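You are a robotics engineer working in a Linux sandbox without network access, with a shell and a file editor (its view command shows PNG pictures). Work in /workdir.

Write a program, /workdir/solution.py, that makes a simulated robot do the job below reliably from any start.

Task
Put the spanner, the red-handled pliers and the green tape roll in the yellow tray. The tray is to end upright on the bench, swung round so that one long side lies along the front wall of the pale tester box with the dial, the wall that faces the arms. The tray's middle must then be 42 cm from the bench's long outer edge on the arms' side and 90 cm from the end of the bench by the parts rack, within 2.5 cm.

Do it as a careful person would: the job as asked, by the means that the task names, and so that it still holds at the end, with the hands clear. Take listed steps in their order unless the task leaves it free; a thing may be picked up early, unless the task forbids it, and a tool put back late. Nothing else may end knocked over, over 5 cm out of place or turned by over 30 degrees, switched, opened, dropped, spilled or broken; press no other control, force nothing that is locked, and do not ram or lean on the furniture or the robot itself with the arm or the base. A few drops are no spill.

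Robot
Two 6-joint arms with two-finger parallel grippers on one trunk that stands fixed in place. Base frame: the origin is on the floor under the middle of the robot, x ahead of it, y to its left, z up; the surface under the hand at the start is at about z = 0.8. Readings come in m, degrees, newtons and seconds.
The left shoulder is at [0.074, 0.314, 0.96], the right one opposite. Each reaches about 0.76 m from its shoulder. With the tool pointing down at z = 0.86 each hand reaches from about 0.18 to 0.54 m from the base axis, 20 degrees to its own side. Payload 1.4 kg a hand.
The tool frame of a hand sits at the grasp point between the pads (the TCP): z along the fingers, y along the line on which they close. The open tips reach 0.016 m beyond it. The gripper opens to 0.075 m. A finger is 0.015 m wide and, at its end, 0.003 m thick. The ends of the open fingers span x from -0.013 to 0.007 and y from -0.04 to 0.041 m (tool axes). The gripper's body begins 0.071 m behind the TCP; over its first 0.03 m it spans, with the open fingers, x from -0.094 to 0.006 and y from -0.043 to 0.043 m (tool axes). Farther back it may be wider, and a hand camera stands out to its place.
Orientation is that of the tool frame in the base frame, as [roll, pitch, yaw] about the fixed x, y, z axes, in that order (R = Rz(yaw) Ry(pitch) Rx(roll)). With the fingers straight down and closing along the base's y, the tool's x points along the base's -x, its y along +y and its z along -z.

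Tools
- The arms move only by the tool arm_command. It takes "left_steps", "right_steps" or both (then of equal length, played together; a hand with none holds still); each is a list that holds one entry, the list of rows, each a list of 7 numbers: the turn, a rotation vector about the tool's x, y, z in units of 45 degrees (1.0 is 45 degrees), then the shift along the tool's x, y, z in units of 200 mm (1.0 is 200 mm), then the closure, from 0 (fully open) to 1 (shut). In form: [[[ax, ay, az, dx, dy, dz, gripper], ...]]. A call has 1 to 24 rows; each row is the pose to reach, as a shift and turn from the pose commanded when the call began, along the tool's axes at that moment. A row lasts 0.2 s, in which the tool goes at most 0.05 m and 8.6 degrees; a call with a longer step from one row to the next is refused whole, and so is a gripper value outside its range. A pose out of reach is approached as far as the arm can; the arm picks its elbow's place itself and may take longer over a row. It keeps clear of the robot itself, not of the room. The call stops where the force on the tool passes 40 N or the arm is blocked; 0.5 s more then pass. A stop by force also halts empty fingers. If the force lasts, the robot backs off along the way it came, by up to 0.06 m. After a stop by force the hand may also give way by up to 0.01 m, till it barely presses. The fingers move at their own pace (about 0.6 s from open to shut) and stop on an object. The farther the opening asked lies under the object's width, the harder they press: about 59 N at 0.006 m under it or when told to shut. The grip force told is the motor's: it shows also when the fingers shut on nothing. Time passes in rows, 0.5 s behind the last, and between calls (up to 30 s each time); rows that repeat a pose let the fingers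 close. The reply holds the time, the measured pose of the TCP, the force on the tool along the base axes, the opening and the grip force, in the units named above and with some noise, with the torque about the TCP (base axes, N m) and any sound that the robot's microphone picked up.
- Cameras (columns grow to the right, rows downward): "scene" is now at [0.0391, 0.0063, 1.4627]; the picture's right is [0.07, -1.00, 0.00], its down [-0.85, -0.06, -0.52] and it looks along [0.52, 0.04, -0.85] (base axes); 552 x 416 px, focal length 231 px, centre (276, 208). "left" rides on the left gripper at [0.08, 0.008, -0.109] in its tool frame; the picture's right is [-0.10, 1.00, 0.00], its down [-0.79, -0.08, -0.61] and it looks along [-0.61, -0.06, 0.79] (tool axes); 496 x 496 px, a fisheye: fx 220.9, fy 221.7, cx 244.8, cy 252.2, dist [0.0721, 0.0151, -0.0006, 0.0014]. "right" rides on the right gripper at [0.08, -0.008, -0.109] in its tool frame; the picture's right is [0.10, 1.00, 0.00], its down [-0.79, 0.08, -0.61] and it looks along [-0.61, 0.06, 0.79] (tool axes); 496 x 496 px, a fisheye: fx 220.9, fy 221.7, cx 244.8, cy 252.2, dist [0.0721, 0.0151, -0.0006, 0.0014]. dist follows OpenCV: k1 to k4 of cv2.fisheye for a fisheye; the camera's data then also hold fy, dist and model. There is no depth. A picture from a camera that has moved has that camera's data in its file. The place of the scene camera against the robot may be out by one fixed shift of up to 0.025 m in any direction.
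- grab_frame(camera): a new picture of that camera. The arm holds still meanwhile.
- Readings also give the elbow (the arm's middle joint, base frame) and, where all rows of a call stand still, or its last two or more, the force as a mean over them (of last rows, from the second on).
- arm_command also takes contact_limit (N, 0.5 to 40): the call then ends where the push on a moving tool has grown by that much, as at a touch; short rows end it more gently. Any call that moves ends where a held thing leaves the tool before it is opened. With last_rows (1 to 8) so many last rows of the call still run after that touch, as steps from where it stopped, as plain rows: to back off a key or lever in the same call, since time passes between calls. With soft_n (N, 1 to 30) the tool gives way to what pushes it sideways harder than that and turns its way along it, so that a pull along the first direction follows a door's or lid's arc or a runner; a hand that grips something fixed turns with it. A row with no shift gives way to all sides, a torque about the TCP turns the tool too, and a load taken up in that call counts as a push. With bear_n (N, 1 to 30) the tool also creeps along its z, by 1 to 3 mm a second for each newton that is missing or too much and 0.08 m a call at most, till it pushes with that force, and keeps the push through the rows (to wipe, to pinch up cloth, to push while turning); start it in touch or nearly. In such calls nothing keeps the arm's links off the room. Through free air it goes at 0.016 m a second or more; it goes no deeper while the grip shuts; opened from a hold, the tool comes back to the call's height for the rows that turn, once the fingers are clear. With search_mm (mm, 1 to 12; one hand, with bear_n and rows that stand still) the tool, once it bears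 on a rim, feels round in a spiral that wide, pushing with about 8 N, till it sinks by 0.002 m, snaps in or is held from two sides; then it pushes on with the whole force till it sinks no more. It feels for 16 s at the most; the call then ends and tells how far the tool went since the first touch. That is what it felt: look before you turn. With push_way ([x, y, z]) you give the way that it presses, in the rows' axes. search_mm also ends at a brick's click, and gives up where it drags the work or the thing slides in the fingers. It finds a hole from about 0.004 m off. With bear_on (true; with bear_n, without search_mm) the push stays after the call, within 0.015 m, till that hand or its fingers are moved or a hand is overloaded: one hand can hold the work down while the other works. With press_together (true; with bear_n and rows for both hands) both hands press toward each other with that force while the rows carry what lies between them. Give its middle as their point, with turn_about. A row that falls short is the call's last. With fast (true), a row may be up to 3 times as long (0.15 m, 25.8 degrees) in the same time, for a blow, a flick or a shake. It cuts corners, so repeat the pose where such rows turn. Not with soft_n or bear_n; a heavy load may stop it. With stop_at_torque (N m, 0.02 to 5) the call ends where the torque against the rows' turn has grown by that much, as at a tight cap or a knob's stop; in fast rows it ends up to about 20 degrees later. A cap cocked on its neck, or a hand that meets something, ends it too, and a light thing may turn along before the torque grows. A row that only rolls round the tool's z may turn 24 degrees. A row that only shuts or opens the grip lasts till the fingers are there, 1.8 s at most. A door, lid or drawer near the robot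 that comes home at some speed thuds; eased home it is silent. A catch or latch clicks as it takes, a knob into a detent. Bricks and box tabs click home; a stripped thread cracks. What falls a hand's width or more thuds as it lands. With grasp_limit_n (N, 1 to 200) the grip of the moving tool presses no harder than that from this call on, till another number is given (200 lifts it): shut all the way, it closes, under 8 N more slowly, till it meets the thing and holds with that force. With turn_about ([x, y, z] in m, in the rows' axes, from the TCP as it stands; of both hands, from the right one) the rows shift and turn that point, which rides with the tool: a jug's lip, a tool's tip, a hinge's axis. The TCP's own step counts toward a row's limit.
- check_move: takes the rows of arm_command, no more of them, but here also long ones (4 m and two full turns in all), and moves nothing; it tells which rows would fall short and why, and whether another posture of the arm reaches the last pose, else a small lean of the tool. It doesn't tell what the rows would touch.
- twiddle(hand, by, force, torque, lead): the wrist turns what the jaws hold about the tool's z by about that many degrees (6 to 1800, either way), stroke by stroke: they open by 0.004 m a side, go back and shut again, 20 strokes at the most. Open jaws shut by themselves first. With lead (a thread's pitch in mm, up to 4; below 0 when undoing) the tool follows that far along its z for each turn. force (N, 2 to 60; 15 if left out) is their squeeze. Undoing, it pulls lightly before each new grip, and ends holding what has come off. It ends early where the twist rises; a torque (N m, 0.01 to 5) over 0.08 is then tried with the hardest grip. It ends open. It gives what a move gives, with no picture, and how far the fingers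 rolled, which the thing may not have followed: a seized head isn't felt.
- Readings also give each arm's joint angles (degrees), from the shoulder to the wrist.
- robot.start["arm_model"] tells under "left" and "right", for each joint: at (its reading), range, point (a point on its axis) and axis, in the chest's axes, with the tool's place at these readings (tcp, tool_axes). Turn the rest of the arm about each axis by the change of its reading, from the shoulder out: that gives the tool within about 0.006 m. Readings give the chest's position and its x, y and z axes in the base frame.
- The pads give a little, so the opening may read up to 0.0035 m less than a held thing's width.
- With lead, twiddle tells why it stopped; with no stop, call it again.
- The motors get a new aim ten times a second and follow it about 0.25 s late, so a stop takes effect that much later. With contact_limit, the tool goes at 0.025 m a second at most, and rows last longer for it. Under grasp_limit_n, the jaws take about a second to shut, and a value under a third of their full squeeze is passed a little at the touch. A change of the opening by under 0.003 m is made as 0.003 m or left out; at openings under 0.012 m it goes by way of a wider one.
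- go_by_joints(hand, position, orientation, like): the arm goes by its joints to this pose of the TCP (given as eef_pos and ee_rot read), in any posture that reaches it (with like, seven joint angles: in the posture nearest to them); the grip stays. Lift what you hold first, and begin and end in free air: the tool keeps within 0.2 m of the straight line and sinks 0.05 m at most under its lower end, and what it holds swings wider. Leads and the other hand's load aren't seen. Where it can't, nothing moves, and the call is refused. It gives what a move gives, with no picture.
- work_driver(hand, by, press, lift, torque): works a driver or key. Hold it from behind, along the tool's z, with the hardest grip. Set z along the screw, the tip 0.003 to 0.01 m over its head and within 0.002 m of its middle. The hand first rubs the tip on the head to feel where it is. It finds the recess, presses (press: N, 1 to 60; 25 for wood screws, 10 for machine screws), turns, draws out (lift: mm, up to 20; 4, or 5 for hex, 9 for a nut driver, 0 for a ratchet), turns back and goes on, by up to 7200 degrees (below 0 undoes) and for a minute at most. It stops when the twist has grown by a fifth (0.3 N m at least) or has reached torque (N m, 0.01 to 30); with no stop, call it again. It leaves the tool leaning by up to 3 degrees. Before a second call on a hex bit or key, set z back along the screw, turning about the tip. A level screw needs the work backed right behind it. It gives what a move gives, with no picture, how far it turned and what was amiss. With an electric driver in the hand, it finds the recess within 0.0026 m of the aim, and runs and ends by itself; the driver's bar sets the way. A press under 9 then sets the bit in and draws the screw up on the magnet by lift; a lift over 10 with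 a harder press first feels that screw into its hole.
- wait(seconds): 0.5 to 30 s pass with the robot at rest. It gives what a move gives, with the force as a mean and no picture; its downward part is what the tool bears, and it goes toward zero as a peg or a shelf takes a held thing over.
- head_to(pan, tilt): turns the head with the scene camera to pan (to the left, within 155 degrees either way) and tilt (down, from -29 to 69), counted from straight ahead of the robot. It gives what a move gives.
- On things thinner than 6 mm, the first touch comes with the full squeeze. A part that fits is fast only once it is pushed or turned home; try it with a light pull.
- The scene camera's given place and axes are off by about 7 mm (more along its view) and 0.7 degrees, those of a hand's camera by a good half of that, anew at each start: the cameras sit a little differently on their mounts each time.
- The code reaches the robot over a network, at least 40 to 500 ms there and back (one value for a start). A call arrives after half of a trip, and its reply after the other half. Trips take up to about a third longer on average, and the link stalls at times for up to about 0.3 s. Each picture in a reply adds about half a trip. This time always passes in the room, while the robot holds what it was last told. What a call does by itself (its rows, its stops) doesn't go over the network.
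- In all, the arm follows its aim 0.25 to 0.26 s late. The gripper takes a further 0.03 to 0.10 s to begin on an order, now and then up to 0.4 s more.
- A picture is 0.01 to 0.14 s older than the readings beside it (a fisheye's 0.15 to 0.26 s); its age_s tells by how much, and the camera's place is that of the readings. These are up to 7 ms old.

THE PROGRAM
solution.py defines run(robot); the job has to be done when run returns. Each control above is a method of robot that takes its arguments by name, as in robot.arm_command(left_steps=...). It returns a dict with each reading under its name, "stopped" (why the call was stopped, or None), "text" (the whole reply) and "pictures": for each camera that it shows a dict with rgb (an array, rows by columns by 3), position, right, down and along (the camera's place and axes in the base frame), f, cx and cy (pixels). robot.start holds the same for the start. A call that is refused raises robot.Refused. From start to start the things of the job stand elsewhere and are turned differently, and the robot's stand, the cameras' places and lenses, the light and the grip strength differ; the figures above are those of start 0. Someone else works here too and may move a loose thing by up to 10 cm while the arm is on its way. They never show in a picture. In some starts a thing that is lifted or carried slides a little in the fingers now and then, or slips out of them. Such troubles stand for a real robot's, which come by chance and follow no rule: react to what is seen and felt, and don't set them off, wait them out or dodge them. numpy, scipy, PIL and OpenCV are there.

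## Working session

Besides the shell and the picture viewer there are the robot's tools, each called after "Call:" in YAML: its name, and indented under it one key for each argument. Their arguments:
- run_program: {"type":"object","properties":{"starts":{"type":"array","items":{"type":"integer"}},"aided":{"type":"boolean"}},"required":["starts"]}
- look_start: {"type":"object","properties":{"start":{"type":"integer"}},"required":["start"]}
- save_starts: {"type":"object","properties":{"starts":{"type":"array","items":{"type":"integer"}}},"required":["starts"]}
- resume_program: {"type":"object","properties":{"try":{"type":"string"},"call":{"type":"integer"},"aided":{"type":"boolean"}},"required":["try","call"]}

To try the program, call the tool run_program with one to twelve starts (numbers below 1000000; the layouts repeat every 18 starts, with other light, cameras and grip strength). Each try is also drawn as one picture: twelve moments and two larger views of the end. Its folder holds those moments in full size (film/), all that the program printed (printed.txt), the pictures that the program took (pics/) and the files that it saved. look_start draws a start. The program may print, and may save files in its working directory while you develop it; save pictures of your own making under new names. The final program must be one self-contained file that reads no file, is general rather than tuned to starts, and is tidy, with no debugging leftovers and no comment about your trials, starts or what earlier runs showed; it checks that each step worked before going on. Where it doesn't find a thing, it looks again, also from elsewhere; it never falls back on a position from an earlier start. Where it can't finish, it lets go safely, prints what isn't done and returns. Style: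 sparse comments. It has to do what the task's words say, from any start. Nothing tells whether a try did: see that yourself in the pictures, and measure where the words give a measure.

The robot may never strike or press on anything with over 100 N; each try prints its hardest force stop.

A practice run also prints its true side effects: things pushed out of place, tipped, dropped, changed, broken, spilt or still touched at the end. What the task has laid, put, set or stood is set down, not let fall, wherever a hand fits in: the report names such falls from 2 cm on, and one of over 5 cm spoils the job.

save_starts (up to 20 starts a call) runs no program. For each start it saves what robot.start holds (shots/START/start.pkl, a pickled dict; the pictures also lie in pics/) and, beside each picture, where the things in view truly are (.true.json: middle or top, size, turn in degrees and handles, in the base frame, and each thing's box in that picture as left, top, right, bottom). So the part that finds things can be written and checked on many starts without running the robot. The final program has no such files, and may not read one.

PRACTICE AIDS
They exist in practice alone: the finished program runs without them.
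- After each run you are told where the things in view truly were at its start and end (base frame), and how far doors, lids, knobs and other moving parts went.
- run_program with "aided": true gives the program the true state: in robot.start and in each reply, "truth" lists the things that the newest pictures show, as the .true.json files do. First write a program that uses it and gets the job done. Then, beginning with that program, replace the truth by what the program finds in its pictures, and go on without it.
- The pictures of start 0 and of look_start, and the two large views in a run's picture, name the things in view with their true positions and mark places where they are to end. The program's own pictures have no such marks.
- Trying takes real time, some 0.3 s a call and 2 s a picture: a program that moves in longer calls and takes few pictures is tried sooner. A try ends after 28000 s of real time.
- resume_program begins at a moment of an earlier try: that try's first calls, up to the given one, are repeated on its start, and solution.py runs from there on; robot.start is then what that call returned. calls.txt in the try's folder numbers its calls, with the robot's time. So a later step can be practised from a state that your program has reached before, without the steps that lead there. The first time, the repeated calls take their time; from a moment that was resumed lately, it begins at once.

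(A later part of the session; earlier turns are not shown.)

View /workdir/runs/019_start46/film.png

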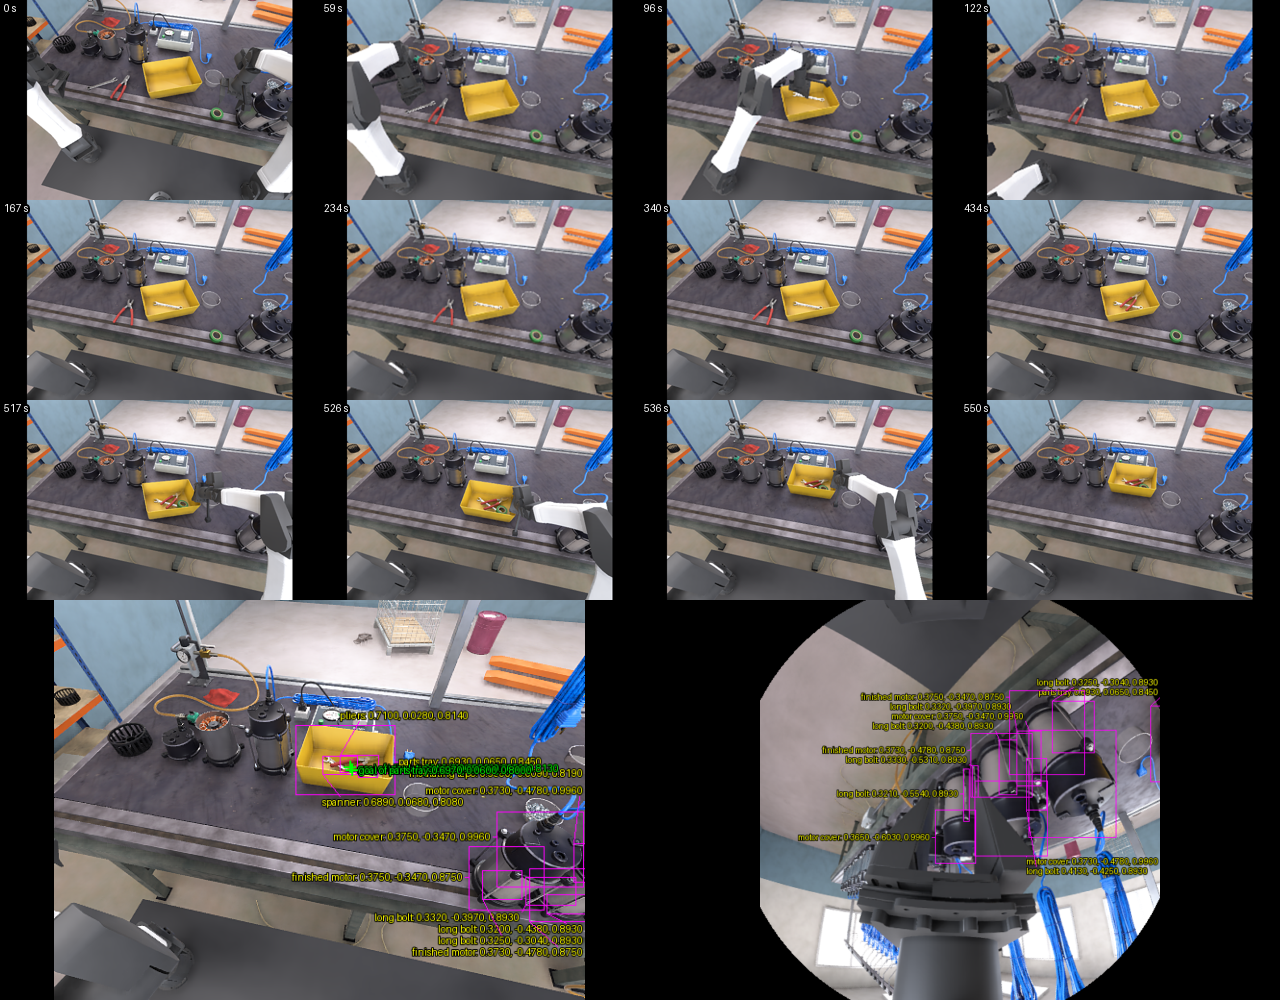

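```bash
cd /workdir && wc -l src/*.py && cat src/a_head.py src/b_view.py
```

```text
   82 src/a_head.py
  267 src/b_view.py
  126 src/c_arm.py
  192 src/d_room.py
    9 src/dev.py
   51 src/e_hand.py
  147 src/f_plan.py
  376 src/g_job.py
  123 src/kin0.py
   14 src/x2.py
   47 src/x_tray1.py
 1434 total
"""Load spanner, pliers and tape roll into the yellow tray, then slide the tray up to the tester box."""
import copy
import itertools
from collections import Counter
from contextlib import suppress
from dataclasses import dataclass, replace

import cv2
import numpy as np
from scipy import ndimage, optimize
from scipy.spatial import KDTree
from scipy.spatial.transform import Rotation, Slerp

rad = np.radians
UP = np.array([0.0, 0.0, 1.0])

BENCH_Z = 0.8
GOAL_FROM_EDGE, GOAL_FROM_END = 0.42, 0.90
EDGE_BEYOND_MAT, END_BEYOND_MAT = 0.118, 0.03
TRAY_RIM, TRAY_FOOT, TRAY_HEIGHT, TRAY_FLOOR = np.array([0.14, 0.10]), np.array([0.125, 0.088]), 0.09, 0.004
PIVOT = 0.05  # how far the pliers' hinge lies ahead of their middle


class Trouble(Exception):
    """A step did not work."""


def turn(axis, angle):
    c, s = np.cos(angle), np.sin(angle)
    i, j = (axis + 1) % 3, (axis + 2) % 3
    R = np.zeros(np.shape(angle) + (3, 3))
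    R[..., axis, axis] = 1
    R[..., i, i], R[..., i, j], R[..., j, i], R[..., j, j] = c, -s, s, c
    return R


def unit(v):
    return v / np.linalg.norm(v, axis=-1, keepdims=True)


def wrap(angle, period=2 * np.pi):
    return (angle + period / 2) % period - period / 2


def mesh(*axes):
    return np.stack(np.meshgrid(*axes, indexing="ij"), -1)


def plane(xs, ys, z):
    return mesh(xs, ys, [z])[:, :, 0]


def heading(R):
    return np.arctan2(R[1, 0] - R[0, 1], R[0, 0] + R[1, 1])


@dataclass
class Place:
    """Where something lies on the bench: its middle, the direction of its length and, if hinged, how far it is open."""
    x: float
    y: float
    yaw: float = 0.0
    z: float = BENCH_Z
    spread: float = 0.0

    @property
    def foot(self):
        return np.array([self.x, self.y, self.z])

    def to_base(self, points):
        return np.asarray(points) @ turn(2, self.yaw).T + self.foot

    def to_own(self, points):
        return (np.asarray(points) - self.foot) @ turn(2, self.yaw)

    def gap(self, other):
        return np.hypot(self.x - other.x, self.y - other.y)

    def toward(self, other, share):
        return Place(*(a + share * (b - a) for a, b in ((self.x, other.x), (self.y, other.y), (self.yaw, other.yaw))))


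# ---------------------------------------------------------------- shapes

class Outline:
    """The rim of a coloured patch, with outward normals; drop leads down to the foot of a wall of the same colour."""

    def __init__(self, colour, points, normals, drop=None, weights=None, grain=0.002, spread=0.0):
        self.colour, self.points, self.normals, self.grain, self.spread = colour, points, normals, grain, spread
        self.drop = np.zeros_like(points) if drop is None else drop
        self.weights = np.ones(len(points)) if weights is None else weights
        self.level = points[0, 2]

    def seen_from(self, eye):
        wall = np.cross(np.cross(UP, self.normals), -self.drop)
        return self.points + self.drop * (np.sum(wall * (eye - self.points), 1) > 0)[:, None]


def trace(strokes, level):
    """Rim points and normals of round-ended strokes (path, radius, whether it adds or cuts)."""
    res, half = 0.0002, 550
    mask = np.zeros((2 * half, 2 * half), np.uint8)
    for path, radius, adds in strokes:
        path = np.round(np.array(path + path[-1:])[:, ::-1] / res + half).astype(np.int32)
        cv2.polylines(mask, [path], False, int(adds), round(2 * radius / res))
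    rim = np.vstack([c[::10, 0, ::-1] for c in cv2.findContours(mask, cv2.RETR_LIST, cv2.CHAIN_APPROX_NONE)[0]])
    slope = np.stack([ndimage.gaussian_filter(mask * 1.0, 6, order=o)[tuple(rim.T)] for o in ((1, 0), (0, 1))], 1)
    return np.c_[(rim - half) * res, np.full(len(rim), level)], np.c_[-unit(slope), np.zeros(len(rim))]


def spanner_outline():
    points, normals = trace([([(-0.076, 0)], 0.0108, True), ([(-0.064, 0), (0.064, 0)], 0.007, True),
                             ([(0.074, 0)], 0.0148, True), ([(-0.076, 0)], 0.0075, False),
                             ([(0.077, 0), (0.1, 0)], 0.007, False)], 0.005)
    # Edges that run on past its ends belong to something else.
    beyond = mesh(np.r_[-0.14:-0.095:0.002, 0.097:0.142:0.002], [-0.007, 0.007], [0.005]).reshape(-1, 3)
    return Outline("pale", np.vstack([points, beyond]), np.vstack([normals, unit(beyond * [0, 1, 0])]),
                   weights=np.r_[np.ones(len(points)), -np.ones(len(beyond))])


def pliers_outline(spread):
    handle = np.array([(-0.08, 0.0205), (-0.05, 0.0215), (-0.02, 0.019), (0.012, 0.0135)])
    handle = (handle - [PIVOT, 0]) @ turn(2, spread / 2)[:2, :2] + [PIVOT, 0]
    return Outline("red", *trace([([(x, side * y) for x, y in handle], 0.007, True) for side in (1, -1)], 0.008), spread=spread)


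def tape_outline():
    points, normals = trace([([(0, 0)], 0.031, True), ([(0, 0)], 0.02, False)], 0.019)
    return Outline("green", points, normals, -0.019 * UP * (np.hypot(*points.T[:2]) > 0.025)[:, None])


def tray_outline():
    points, normals = [], []
    for out in np.array([[1.0, 0], [0, 1], [-1, 0], [0, -1]]):
        half = abs(out[::-1]) @ TRAY_RIM - 0.016
        for s in np.arange(-half, half + 1e-6, 0.004):
            points.append([*(out * TRAY_RIM + s * out[::-1]), TRAY_HEIGHT])
            normals.append([*out, 0])
    points = np.array(points)
    return Outline("yellow", points, np.array(normals), points * [*(TRAY_FOOT / TRAY_RIM - 1), -1], grain=0.006)


def tray_distance(points):
    """How far points in the tray's frame are from its walls."""
    half = TRAY_FOOT + (TRAY_RIM - TRAY_FOOT) * np.clip(points[..., 2:] / TRAY_HEIGHT, 0, 1)
    return np.hypot(np.max(abs(points[..., :2]) - half, -1), np.maximum(points[..., 2] - TRAY_HEIGHT, 0))


@dataclass(eq=False)
class Thing:
    name: str
    outlines: list
    yaws: np.ndarray
    discs: np.ndarray  # rows of (x, radius) that cover it
    height: float
    spots: tuple  # where along x to take it, best first
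    width: float
    opening: float
    hover: float  # how far over the grasp the last look is taken

    def centres(self):
        return np.outer(self.discs[:, 0], [1, 0, 0]) + self.height / 2 * UP

    def radii(self, place):
        return self.discs[:, 1] + abs(self.discs[:, 0] - PIVOT) * place.spread / 2

    def distance(self, place, points):
        x, y, z = np.moveaxis(place.to_own(points)[..., None, :], -1, 0)
        return np.maximum(np.hypot(x - self.discs[:, 0], y) - self.radii(place), z - self.height).min(-1)

    def hull(self, place):
        ring = turn(2, rad(np.arange(0, 360, 30)))[:, :, 0]
        rim = (self.centres()[:, None] + self.radii(place)[:, None, None] * ring).reshape(-1, 3)
        return place.to_base(np.vstack([rim + side * self.height / 2 * UP for side in (1, -1)]))


ALL_ROUND = rad(np.arange(0, 360, 4))
SPANNER = Thing("spanner", [spanner_outline()], ALL_ROUND, np.c_[np.linspace(-0.074, 0.074, 7), np.full(7, 0.013)],
                0.008, (0.002, -0.015, 0.018, -0.03, 0.033), 0.014, 0.045, 0.025)
PLIERS = Thing("pliers", [pliers_outline(spread) for spread in rad(np.arange(0, 33, 4))], ALL_ROUND,
               np.array([(-0.06, 0.03), (-0.03, 0.028), (0, 0.023), (0.03, 0.015), (0.055, 0.013), (0.076, 0.01)]),
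               0.016, (0.0, -0.012), 0.044, 0.075, 0.055)
TAPE = Thing("tape roll", [tape_outline()], np.zeros(1), np.array([(0, 0.031)]), 0.019, (0.0,), 0.062, 0.075, 0.033)
THINGS = SPANNER, PLIERS, TAPE
TRAY = tray_outline()
TRAY_HULL = np.array([[*(half * corner), z] for half, z in ((TRAY_RIM, TRAY_HEIGHT), (TRAY_FOOT, 0))
                      for corner in mesh(np.linspace(-1, 1, 5), np.linspace(-1, 1, 5)).reshape(-1, 2)])


# ---------------------------------------------------------------- pictures

def sample(image, pixels):
    pixels = pixels.astype(np.float32)
    return cv2.remap(image, pixels[..., 0], pixels[..., 1], cv2.INTER_LINEAR, borderMode=cv2.BORDER_REPLICATE)


def peak(profiles):
    """Position (between samples) and height of the maximum along the last axis."""
    k = np.clip(np.argmax(profiles, -1), 1, profiles.shape[-1] - 2)[..., None]
    a, b, c = (np.take_along_axis(profiles, k + d, -1)[..., 0] for d in (-1, 0, 1))
    return k[..., 0] + np.clip(0.5 * (c - a) / np.maximum(2 * b - a - c, 1e-9), -1, 1), b


class View:
    """A picture with its camera; the rows of axes are right, down and along."""

    def __init__(self, picture):
        self.rgb = np.asarray(picture["rgb"], np.float32)[..., :3]
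        self.eye = np.array(picture["position"], float)
        self.axes = Rotation.from_matrix([picture[k] for k in ("right", "down", "along")]).as_matrix()
        self.focal = np.array([picture["f"], picture.get("fy", picture["f"])])
        self.centre = np.array([picture["cx"], picture["cy"]]) - 0.5
        self.dist = picture["dist"] if picture.get("model") == "fisheye" else None
        self.stripes = 0.0
        self.clear = np.zeros(self.rgb.shape[:2], np.float32)
        self.clear[3:-3, 3:-3] = 1
        if self.dist is not None:
            self.clear[np.linalg.norm(mesh(*map(np.arange, self.clear.shape)) - self.centre[::-1], axis=-1) > 250] = 0

    def _radius(self, angle):
        if self.dist is None:
            return np.tan(np.minimum(angle, 1.5))
        return angle * np.polyval([*self.dist[::-1], 1], angle**2)

    def pixels(self, points):
        c = (points - self.eye) @ self.axes.T
        off = np.hypot(c[..., 0], c[..., 1]) + 1e-9
        return self.centre + self.focal * c[..., :2] * (self._radius(np.arctan2(off, c[..., 2])) / off)[..., None]

    def rays(self, pixels):
        d = (pixels - self.centre) / self.focal
        radius, table = np.linalg.norm(d, axis=-1, keepdims=True) + 1e-9, np.linspace(0, 1.5, 1500)
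        angle = np.interp(radius, self._radius(table), table)
        return np.concatenate([d / radius * np.sin(angle), np.cos(angle)], -1) @ self.axes

    def onto(self, points, z):
        """Where the lines of sight through the points meet that height."""
        return self.eye + (points - self.eye) * (z - self.eye[2]) / np.minimum(points[..., 2:] - self.eye[2], -1e-3)

    def ground(self, z=BENCH_Z):
        """The point at that height behind each pixel."""
        return self.onto(self.eye + self.rays(mesh(*map(np.arange, self.clear.shape))[..., ::-1]), z)

    def covered(self, points, margin=0):
        """The pixels that a convex body with these corners covers."""
        hull = cv2.convexHull(np.clip(self.pixels(points).round(), -2000, 2000).astype(np.int32))
        mask = cv2.fillPoly(np.zeros(self.clear.shape, np.uint8), [hull], 1)
        return cv2.polylines(mask, [hull], True, 1, 2 * margin + 1) > 0

    def without(self, mask):
        other = copy.copy(self)
        other.clear = self.clear * ~mask
        return other

    def tint(self, colour):
        """How far each pixel stands out in a colour: in grey levels, and as a share of its brightness."""
        r, g, b = np.moveaxis(self.rgb, 2, 0)
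        if colour == "pale":
            return self.rgb.min(2), 0.6 * np.log(self.rgb.min(2) + 8) - self.stripes
        levels = {"yellow": np.minimum(r, 1.5 * g) - b - 0.3 * np.maximum(r - 1.5 * g, 0),
                  "red": r - 2 * g + np.minimum(g, b), "green": 2 * (g - np.maximum(r, b))}[colour]
        share = levels / (self.rgb.max(2) + 20)
        return np.maximum(levels, 0), np.clip(share, 0.2 if colour == "yellow" else 0.1, 0.5)

    def search(self, outlines, about, extent, yaws):
        """The place within extent of about where the picture's edges follow one of the outlines best, and how well."""
        outline = outlines[-1]
        res = outline.grain
        size = int((np.hypot(*outline.points.T[:2]).max() + 2 * abs(outline.drop).max() + 0.005) / res)
        xs, ys = (res * np.arange(-int(e / res) - size, int(e / res) + size + 1) for e in extent)
        frame = Place(about.x, about.y, 0.0, about.z)
        at = self.pixels(frame.to_base(plane(xs, ys, outline.level)))
        flat = sample(cv2.GaussianBlur(self.tint(outline.colour)[1], (0, 0), 0.6 if self.dist is None else 1.0), at)
        gx, gy = (ndimage.gaussian_filter(flat, 0.8, order=o) for o in ((1, 0), (0, 1)))
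        g = (gx + 1j * gy) / np.sqrt(gx**2 + gy**2 + 0.02**2) * (sample(self.clear, at) > 0.99)
        field = np.dstack([g.real, g.imag, (g * g).real, (g * g).imag]).astype(np.float32)
        best = None, -1.0
        for outline, yaw in itertools.product(outlines, yaws):
            place = Place(about.x, about.y, yaw, about.z)
            points = self.onto(place.to_base(outline.seen_from(place.to_own(self.eye))), about.z + outline.level)
            cells = np.clip(np.round(frame.to_own(points)[:, :2] / res).astype(int) + size, 0, 2 * size)
            n = -(outline.normals[:, 0] + 1j * outline.normals[:, 1]) * np.exp(1j * yaw)
            kernel = np.zeros((2 * size + 1, 2 * size + 1, 4), np.float32)
            np.add.at(kernel, tuple(cells.T), np.c_[n.real, n.imag, 0.5 * (n * n).real, 0.5 * (n * n).imag] * outline.weights[:, None])
            _, score, _, (j, i) = cv2.minMaxLoc(cv2.matchTemplate(field, kernel, cv2.TM_CCORR) / (1.5 * np.sum(outline.weights > 0)))
            if score > best[1]:
                best = Place(about.x + xs[i + size], about.y + ys[j + size], wrap(yaw), about.z, outline.spread), score
        return best

    def fit(self, outline, guess, reach, height=1e-5, tilt=1e-5):
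        """Fit an outline's pose to the edges, its height and tilt within the given spreads.

        Returns its foot, its axes and the share of the outline that the picture bears out."""
        levels, share = self.tint(outline.colour)
        spread = np.array([0.03, 0.03, height, tilt, tilt, 0.15])

        def pose(x):
            x = x * spread
            return guess.foot + x[:3], Rotation.from_rotvec(x[3:]).as_matrix() @ turn(2, guess.yaw)

        x = np.zeros(6)
        for width in reach * np.array([1, 1, 0.6, 0.35, 0.2]):
            foot, R = pose(x)
            points = outline.seen_from((self.eye - foot) @ R)
            at = self.pixels(foot + points @ R.T)
            way = self.pixels(foot + (points + 1e-3 * np.cross(UP, outline.normals)) @ R.T) - at
            normal = unit(way) @ [[0, 1], [-1, 0]]
            span = max(2.5, width * np.median(np.linalg.norm(way, axis=1)) / 1e-3)
            steps = np.arange(-span, span + 0.1, 0.5)
            across = at[:, None] + steps[:, None] * normal[:, None]
            fall = -ndimage.gaussian_filter1d(sample(levels, across), 1.5, 1, order=1)
            if outline.colour != "pale":
                fall *= sample(share, across + 3 * normal[:, None]) < 0.33
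            index, strength = peak(fall)
            found = at + (steps[0] + 0.5 * index)[:, None] * normal
            good = (strength > 2) & (outline.weights > 0) & (sample(self.clear, found[None])[0] > 0.99)
            if outline.colour != "pale":
                good &= sample(share, (found - 1.5 * normal)[None])[0] > 0.3
            if good.sum() < 15:
                return foot, R, 0.0

            def offsets(x):
                foot, R = pose(x)
                return np.sum((self.pixels(foot + points[good] @ R.T) - found[good]) * normal[good], 1)

            x = optimize.least_squares(lambda x: np.r_[0.3 * np.arcsinh(offsets(x) / (0.12 * span)), x], x).x
        return *pose(x), np.sum(abs(offsets(x)) < 1.5) / np.sum(outline.weights > 0)

    def border(self, start, way, reach, along):
        """Two points on the first long, straight step from dark to pale on the bench top, going that way from start."""
        out, grey = np.arange(*reach, 0.002), self.tint("pale")[1]

        def steps(slant):
            frame = Place(*start, way + slant)
            slope = ndimage.gaussian_filter1d(sample(grey, self.pixels(frame.to_base(plane(out, along, 0)))), 2, 0, order=1)
            return frame, slope, np.median(slope, 1)

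        frame, slope, profile = max(map(steps, rad(np.arange(-6, 6.1, 0.5))), key=lambda s: np.sum(np.maximum(s[2], 0)**3))
        if profile.max() < 0.009:
            raise Trouble("a border of the bench top is not in sight")
        k = np.argmax(profile > 0.45 * profile.max())
        k = np.clip(k + np.argmax(profile[k:k + 6]), 5, len(out) - 6)
        at, strength = peak(slope[k - 5:k + 6].T)
        good = (strength > 0.5 * profile[k]) & (strength < 2.5 * profile[k])
        offset = out[k - 5] + 0.002 * at[good]
        line = optimize.least_squares(lambda c: np.polyval(c, along[good]) - offset, [0, out[k]], loss="cauchy", f_scale=0.001).x
        return frame.to_base(np.c_[np.polyval(line, along[[0, -1]]), along[[0, -1]], [0, 0]])
```

```bash
cd /workdir && cat src/c_arm.py src/d_room.py
```

```text
# ---------------------------------------------------------------- arms

SIDE = {"left": 1.0, "right": -1.0}
UPPER, FORE, ELBOW_BEND, WRIST = 0.264, 0.2523, rad(13.76), 0.074
WRIST_IN_TOOL = np.array([-0.044, 0.0, -0.1663])
OPEN, TIP = 0.075, 0.016
CREEP = 0.003  # m a row, while the tool seeks a light push


def shoulder(hand):
    return np.array([0.06, 0.3 * SIDE[hand], 0.96])


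def links(hand, q):
    """Shoulder, elbow and the two wrist joints, and the tool's axes."""
    az, a, b, c, d, e = np.moveaxis(np.asarray(q, float), -1, 0)
    slopes = np.stack([np.full_like(a, np.pi / 2), a, a + b - ELBOW_BEND, a + b + c], -1)
    ways = np.stack([np.sin(slopes) * np.cos(az)[..., None], np.sin(slopes) * np.sin(az)[..., None], np.cos(slopes)], -1)
    joints = shoulder(hand) + np.cumsum(ways * np.array([0.02, UPPER, FORE, WRIST])[:, None], -2)
    return joints, turn(2, az) @ turn(1, a + b + c) @ turn(0, d) @ turn(2, e)


def forward(hand, q):
    joints, R = links(hand, q)
    return joints[..., 3, :] - R @ WRIST_IN_TOOL, R


def inverse(hand, p, R):
    """Joint angles for a tool pose, and how far (roughly in m) it lies inside the arm's limits."""
    w = p + R @ WRIST_IN_TOOL - shoulder(hand)
    az = np.arctan2(w[..., 1], w[..., 0])
    M = turn(2, -az) @ R
    pitch = np.arctan2(M[..., 0, 2], M[..., 2, 2]) % (2 * np.pi)
    d, e = -np.arcsin(np.clip(M[..., 1, 2], -1, 1)), np.arctan2(M[..., 1, 0], M[..., 1, 1])
    r = np.hypot(w[..., 0], w[..., 1]) - 0.02 - WRIST * np.sin(pitch)
    h = w[..., 2] - WRIST * np.cos(pitch)
    span = np.hypot(r, h)
    bend = np.arccos(np.clip((span**2 - UPPER**2 - FORE**2) / (2 * UPPER * FORE), -1, 1))
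    a = np.arctan2(r, h) - np.arctan2(FORE * np.sin(bend), UPPER + FORE * np.cos(bend))
    b = bend + ELBOW_BEND
    q = np.stack([az, a, b, pitch - a - b, d, e], -1)
    return q, np.minimum(UPPER + FORE - span, 0.2 * np.min(rad([165, 88, 85, 118]) - abs(q[..., 2:]), -1))


def grip_axes(yaw, pitch=0.0, roll=0.0):
    """Fingers down, closing across yaw, their tips swung forward by pitch and to the left by roll."""
    return turn(2, yaw) @ turn(0, roll) @ turn(1, np.pi - np.asarray(pitch))


def lean_to_reach(hand, p, R):
    """Joint angles for the tool at p, leaning outward from R no more than it has to."""
    out = np.arctan2(*(p - shoulder(hand))[1::-1])
    q, slack = inverse(hand, p, turn(2, out) @ turn(1, -rad(np.arange(80.0))) @ turn(2, -out) @ R)
    return q[np.argmax(np.minimum(slack, 0.012))]


def folded(hand, outward):
    return rad([outward * SIDE[hand], -30, 104, 83, 0, 0])


def between(vias, count):
    t = np.linspace(0, len(vias) - 1, count)
    return np.stack([np.interp(t, np.arange(len(vias)), column) for column in np.transpose(vias)], -1)


class Arms:
    def __init__(self, robot):
        self.robot, self.now = robot, robot.start
        self.closure = {"left": 0.0, "right": 0.0}

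    def pose(self, hand):
        return np.array(self.now[hand + "_eef_pos"]), Rotation.from_euler("xyz", self.now[hand + "_ee_rot"], degrees=True).as_matrix()

    def joints(self, hand):
        return inverse(hand, *self.pose(hand))[0]

    def width(self, hand):
        return self.now[hand + "_width"]

    def send(self, rows, **options):
        steps = {hand + "_steps": [[row + [self.closure[hand]] for row in block.tolist()]] for hand, block in rows.items()}
        try:
            self.now = self.robot.arm_command(**steps, **options)
        except self.robot.Refused as refusal:
            raise Trouble(f"a move was refused: {refusal}") from refusal
        note("move", n=len(next(iter(rows.values()))), options=options, now=self.now)  #D
        return self.now["stopped"]

    def follow(self, paths, step=0.035, **options):
        """Play paths (points, axes) that begin at the present poses; returns what stopped them, if anything."""
        cost = 0
        for p, R in paths.values():
            swing = Rotation.from_matrix(R[:-1].transpose(0, 2, 1) @ R[1:]).magnitude()
            cost = np.maximum(cost, np.maximum(np.linalg.norm(np.diff(p, axis=0), axis=1), 0.3 * swing) / step)
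        along = np.r_[0, np.cumsum(cost + 1e-6)]
        t = np.linspace(0, 1, int(np.ceil(along[-1] * 1.25)) + 2)
        at = np.interp((t - 0.035 * np.sin(2 * np.pi * t)) * along[-1], along, np.arange(len(along)))
        poses = {hand: (np.stack([np.interp(at, np.arange(len(p)), column) for column in p.T], 1),
                        Slerp(np.arange(len(p)), Rotation.from_matrix(R))(at)) for hand, (p, R) in paths.items()}
        for k in range(0, len(t) - 1, 24):
            rows = {hand: np.c_[(R[k].inv() * R[k + 1:k + 25]).as_rotvec() / rad(45), R[k].inv().apply(p[k + 1:k + 25] - p[k]) / 0.2]
                    for hand, (p, R) in poses.items()}
            if self.send(rows, **options):
                return self.now["stopped"]
        return None

    def swing(self, goals, **options):
        return self.follow({hand: forward(hand, between([self.joints(hand), *vias], 61)) for hand, vias in goals.items()}, **options)

    def line(self, hand, p, R=None, **options):
        p0, R0 = self.pose(hand)
        return self.follow({hand: (np.array([p0, p]), np.array([R0, R0 if R is None else R]))}, **options)

    def creep(self, hand, count, shift, axes):
        """Sink for so many rows with a push of a few newtons at most, while shifting sideways and turning to axes."""
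        R = self.pose(hand)[1]
        last = np.r_[Rotation.from_matrix(R.T @ axes).as_rotvec() / rad(45), shift @ R / 0.2]
        last /= max(1, np.linalg.norm(last[:3]) / (0.1 * count), np.linalg.norm(last[3:]) / (0.05 * count))
        return self.send({hand: np.outer(np.arange(1, count + 1) / count, last)}, bear_n=3, push_way=(-R[2]).tolist())

    def grip(self, hand, opening, **options):
        self.closure[hand] = float(np.clip(1 - opening / OPEN, 0, 1))
        self.send({hand: np.zeros((3, 6))}, **options)
        return self.width(hand)


# ---------------------------------------------------------------- the bench and what stands on it

PLIERS_HEAD_CM2 = 20


def disc(radius):
    return cv2.getStructuringElement(cv2.MORPH_ELLIPSE, (2 * radius + 1, 2 * radius + 1))


def find_tray(view, about, extent, yaws, height=1e-5, tilt=1e-5):
    guess, score = view.search([TRAY], about, extent, yaws)
    foot, R, support = view.fit(TRAY, guess, 0.02, height, tilt)
    note("tray", guess=guess, score=score, foot=foot, R=R, support=support)  #D
    if support < 0.2:
        raise Trouble("the tray is not in sight")
    return foot, R


class Bench:
    """Sets the scene camera right by the mat's borders and the tray's size, and measures where the tray is to go."""

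    def __init__(self, picture):
        self.twist, self.shift = np.eye(3), np.zeros(3)
        view = View(picture)
        foot, R = find_tray(view, Place(0.55, 0.0), (0.25, 0.35), ALL_ROUND[:45], 0.05, 0.03)
        near, far, end = (unit(np.cross(*(line - view.eye))) for line in self.borders(view, foot))
        length = np.cross(near, far)
        up = unit(np.cross(length, np.cross(end, length)))
        self.twist = Rotation.from_rotvec(np.cross(up * np.sign(up[2]), UP)).as_matrix()
        foot, R = find_tray(self.corrected(picture), Place(*foot[:2]), (0.06, 0.06), [heading(R)], 0.05)
        self.shift[2] = BENCH_Z - foot[2]
        view = self.corrected(picture)
        near, _, end = self.borders(view, foot)
        edge = Place(*near[0, :2], np.arctan2(*(near[0] - near[1])[1::-1]) - np.pi / 2)
        self.corner = Place(*edge.to_base([0, edge.to_own(end)[:, 1].mean(), 0])[:2], edge.yaw)
        self.spot = np.array([GOAL_FROM_EDGE - EDGE_BEYOND_MAT, END_BEYOND_MAT - GOAL_FROM_END, 0])
        self.wall = 0.0
        with suppress(Trouble):
            wall = self.corner.to_own(view.border(self.goal.foot[:2], edge.yaw, (0.07, 0.15), np.arange(-0.04, 0.12, 0.002)))
            gap = wall[:, 0].mean() - self.spot[0] - TRAY_RIM[1]
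            if abs(gap) < 0.025:
                self.wall = np.arctan2(*(wall[1] - wall[0])[1::-1]) - np.pi / 2
                self.spot[0] += np.clip(gap - 0.008, -0.012, 0)

    def inland(self, points):
        """How far the points are inside the bench's near edge."""
        return self.corner.to_own(points)[..., 0] + EDGE_BEYOND_MAT

    @property
    def goal(self):
        return Place(*self.corner.to_base(self.spot)[:2], self.corner.yaw + self.wall - np.pi / 2)

    @property
    def swing(self):
        """The spot straight in front of the goal where the tray has room to turn."""
        return Place(*self.goal.to_base([0, -0.18, 0])[:2], self.goal.yaw)

    def move(self, shift):
        self.shift[:2] += shift
        self.corner = Place(*(self.corner.foot[:2] + shift), self.corner.yaw)

    @staticmethod
    def borders(view, tray):
        along = np.arange(-0.55, 0.55, 0.004)
        near = view.border((tray[0], tray[1] + 0.2), np.pi, (-0.1, 0.35), along)
        far = view.border((near[:, 0].mean(), tray[1] + 0.2), 0, (0.55, 1.0), along)
        depth = (far - near)[:, 0].mean()
        end = view.border((near[:, 0].mean(), tray[1]), np.pi / 2, (0.55, 1.2), np.arange(0.03 - depth, -0.03, 0.003))
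        return near, far, end

    def corrected(self, picture):
        view = View(picture)
        view.axes, view.eye = view.axes @ self.twist.T, view.eye + self.shift
        return view

    def view(self, picture):
        """A corrected view of the bench top alone, with the stripes of its rail evened out."""
        view = self.corrected(picture)
        x, y, _ = np.moveaxis(self.corner.to_own(view.ground()), -1, 0)
        view.clear *= (x > -EDGE_BEYOND_MAT - 0.03) & (x < 0.75) & (y < 0)
        row = np.clip((x + 0.2) / 0.001, 0, 215).astype(int)
        seen = (view.clear > 0) & (y < -0.15) & (y > -1.15)
        profile = ndimage.median(view.tint("pale")[1], np.where(seen, row, -1), np.arange(216))
        view.stripes = np.nan_to_num(np.float32(profile))[row]
        return view


def clutter(view, known, behind_tray, ground):
    """How high something unknown may stand on the ground points: up to where bare bench shows behind them."""
    seen = (view.clear > 0) & ~known
    grey = cv2.GaussianBlur(view.tint("pale")[1], (0, 0), 0.8)
    colour = np.log(view.rgb + 20)
    colour -= colour.mean(2, keepdims=True)
    colour = np.linalg.norm(cv2.GaussianBlur(colour - np.median(colour[seen], 0), (0, 0), 1), axis=2)
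    busy = (abs(grey - cv2.medianBlur(grey, 5)) > 0.04) | (colour > 0.2)
    bare = np.float32(seen & ~busy & (abs(grey) < 0.25))
    grey -= cv2.GaussianBlur(grey * bare, (0, 0), 25) / (cv2.GaussianBlur(bare, (0, 0), 25) + 1e-3)
    dark = ndimage.binary_opening(seen & (grey < -0.24), disc(1))
    lines = ndimage.binary_dilation(seen & (grey - cv2.medianBlur(grey, 5) > 0.025), disc(2))
    patches = ndimage.label(~lines)[0]
    size = np.bincount(patches.ravel())[patches]
    ringed = ndimage.binary_dilation((size > 120) & (size < 900) & ~known, disc(3))
    busy = ndimage.binary_opening(seen & (busy | (grey > 0.13) | dark), np.ones((2, 1)))
    busy = ndimage.binary_opening(ndimage.binary_closing(busy, disc(6)), disc(5))

    step, radii = 0.005, np.arange(0, 1.6, 0.005)
    fan = [*view.eye[:2], BENCH_Z] + radii[:, None, None] * turn(2, step * np.arange(-300, 301))[:, :, 0]
    at = view.pixels(fan)
    busy, dark, ringed, unseen = (sample(np.float32(mask), at) > 0.5 for mask in (busy, dark, ringed, behind_tray))
    # Shiny housings mirror the bench, so what lies between a dark foot and the next clutter counts as clutter too.
    after_dark = ndimage.maximum_filter1d(dark, 41, 0, origin=20)
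    busy |= after_dark & ndimage.binary_closing(busy | dark, np.ones((41, 1)))
    busy = ndimage.binary_opening(busy, np.ones((3, 5)))
    heights, end = np.zeros(busy.shape), np.zeros(busy.shape[1])
    for k in reversed(range(len(radii))):
        end = np.maximum(end * (busy[k] | unseen[k]), radii[k] * busy[k])
        heights[k] = (view.eye[2] - BENCH_Z) * (end > 0) * (1 - radii[k] / np.maximum(end, step))
    # What runs out of the picture may be of any height.
    outside = np.any(abs(at - view.centre) > view.centre - 12, -1)
    heights = np.where(np.logical_and.accumulate((busy | outside)[::-1])[::-1], 0.4, np.minimum(heights, 0.3))
    # Of a clear tub only the rim shows, and it stands nearer than it seems.
    heights = np.maximum(heights, 0.06 * ndimage.maximum_filter1d(ringed, 9, 0, origin=-4))
    x, y, _ = np.moveaxis(ground - view.eye, -1, 0)
    return ndimage.map_coordinates(heights, [np.hypot(x, y) / step, np.arctan2(y, x) / step + 300], order=0)


class Room:
    """What one scene picture tells: where the tray and the wanted things are, and what has to be kept clear of."""
    LOW, CELL, SHAPE = np.array([0.1, -0.85, BENCH_Z]), 0.01, (90, 170, 40)

    def __init__(self, bench, picture, wanted):
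        self.bench, self.view, self.places = bench, bench.view(picture), {}
        foot, R = find_tray(self.view, Place(0.55, 0.0), (0.25, 0.35), ALL_ROUND[:45])
        self.tray = Place(*foot[:2], bench.goal.yaw + wrap(heading(R) - bench.goal.yaw, np.pi))
        self.behind_tray = self.known = self.view.covered(self.tray.to_base(TRAY_HULL), 2)
        self.cells = self.LOW + self.CELL * mesh(*map(np.arange, self.SHAPE))
        ground = self.cells[:, :, 0]
        self.beside_tray = np.any(abs(self.tray.to_own(ground)[..., :2]) > TRAY_RIM + 0.02, -1) & (bench.inland(ground) > -0.02)
        self.chart()
        for thing in reversed(wanted):
            hidden = self.known
            if thing is SPANNER:
                tall = clutter(self.view, self.known, self.behind_tray, self.view.ground()) > 0.03
                hidden = hidden | ndimage.binary_dilation(tall, disc(3))
            place, score = self.view.without(hidden).search(thing.outlines[::2], Place(0.46, 0.0), (0.24, 0.7), thing.yaws)
            note("scene", name=thing.name, place=place, score=score)  #D
            if score > 0.33:
                self.add(thing, place)

    def add(self, thing, place):
        self.places[thing] = place
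        self.known = self.known | self.view.covered(thing.hull(place), 2)
        self.chart()

    def chart(self):
        heights = clutter(self.view, self.known, self.behind_tray, self.cells[:, :, 0]) * self.beside_tray
        solid = self.cells[..., 2] < BENCH_Z + heights[..., None] - 0.015
        self.distance = self.CELL * (ndimage.distance_transform_edt(~solid) - ndimage.distance_transform_edt(solid) - 0.5)

    def clearance(self, points, but=None):
        """How far the points are from the clutter, the tray's walls and the things on the bench."""
        gap = ndimage.map_coordinates(self.distance, np.moveaxis(points - self.LOW, -1, 0) / self.CELL, order=1, mode="nearest")
        if but is not TRAY:
            gap = np.minimum(gap, tray_distance(self.tray.to_own(points)))
        for thing, place in self.places.items():
            if thing is not but:
                gap = np.minimum(gap, thing.distance(place, points) + 0.015)
        return gap


class Contents:
    """What a hand camera sees on the tray's floor: which things, told by their colours, and which spots are taken."""

    def __init__(self, view, foot, R):
        cells = plane(*(np.arange(-half, half, 0.002) for half in TRAY_FOOT), 0.012)
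        points = foot + cells @ R.T
        at, at_rim = view.pixels(points), (view.onto(points, foot[2] + TRAY_HEIGHT) - foot) @ R
        seen = (sample(view.clear, at) > 0.99) & np.all(abs(at_rim[..., :2]) < TRAY_RIM - 0.005, -1)
        if seen.mean() < 0.5:
            raise Trouble("the tray's floor is not in sight")
        red, green = (seen & (sample(view.tint(colour)[1], at) > 0.3) for colour in ("red", "green"))
        saturation = sample(1 - view.rgb.min(2) / (view.rgb.max(2) + 1), at)
        steel = seen & (saturation < 0.72 * np.median(saturation[seen]))
        steel &= ~ndimage.binary_fill_holes(ndimage.binary_dilation(green, disc(3))) & ~ndimage.binary_dilation(red, disc(2))
        cm2 = {thing: 0.04 * mask.sum() for thing, mask in ((SPANNER, steel), (PLIERS, red), (TAPE, green))}
        note("contents", seen=round(seen.mean(), 2), area=np.array(list(cm2.values())))  #D
        if cm2[PLIERS] > 7:
            cm2[SPANNER] -= PLIERS_HEAD_CM2
        self.things = {thing for thing, area in cm2.items() if area > 7}
        self.taken = KDTree(np.vstack([cells[steel | red | green][:, :2], [1, 1]]))
```

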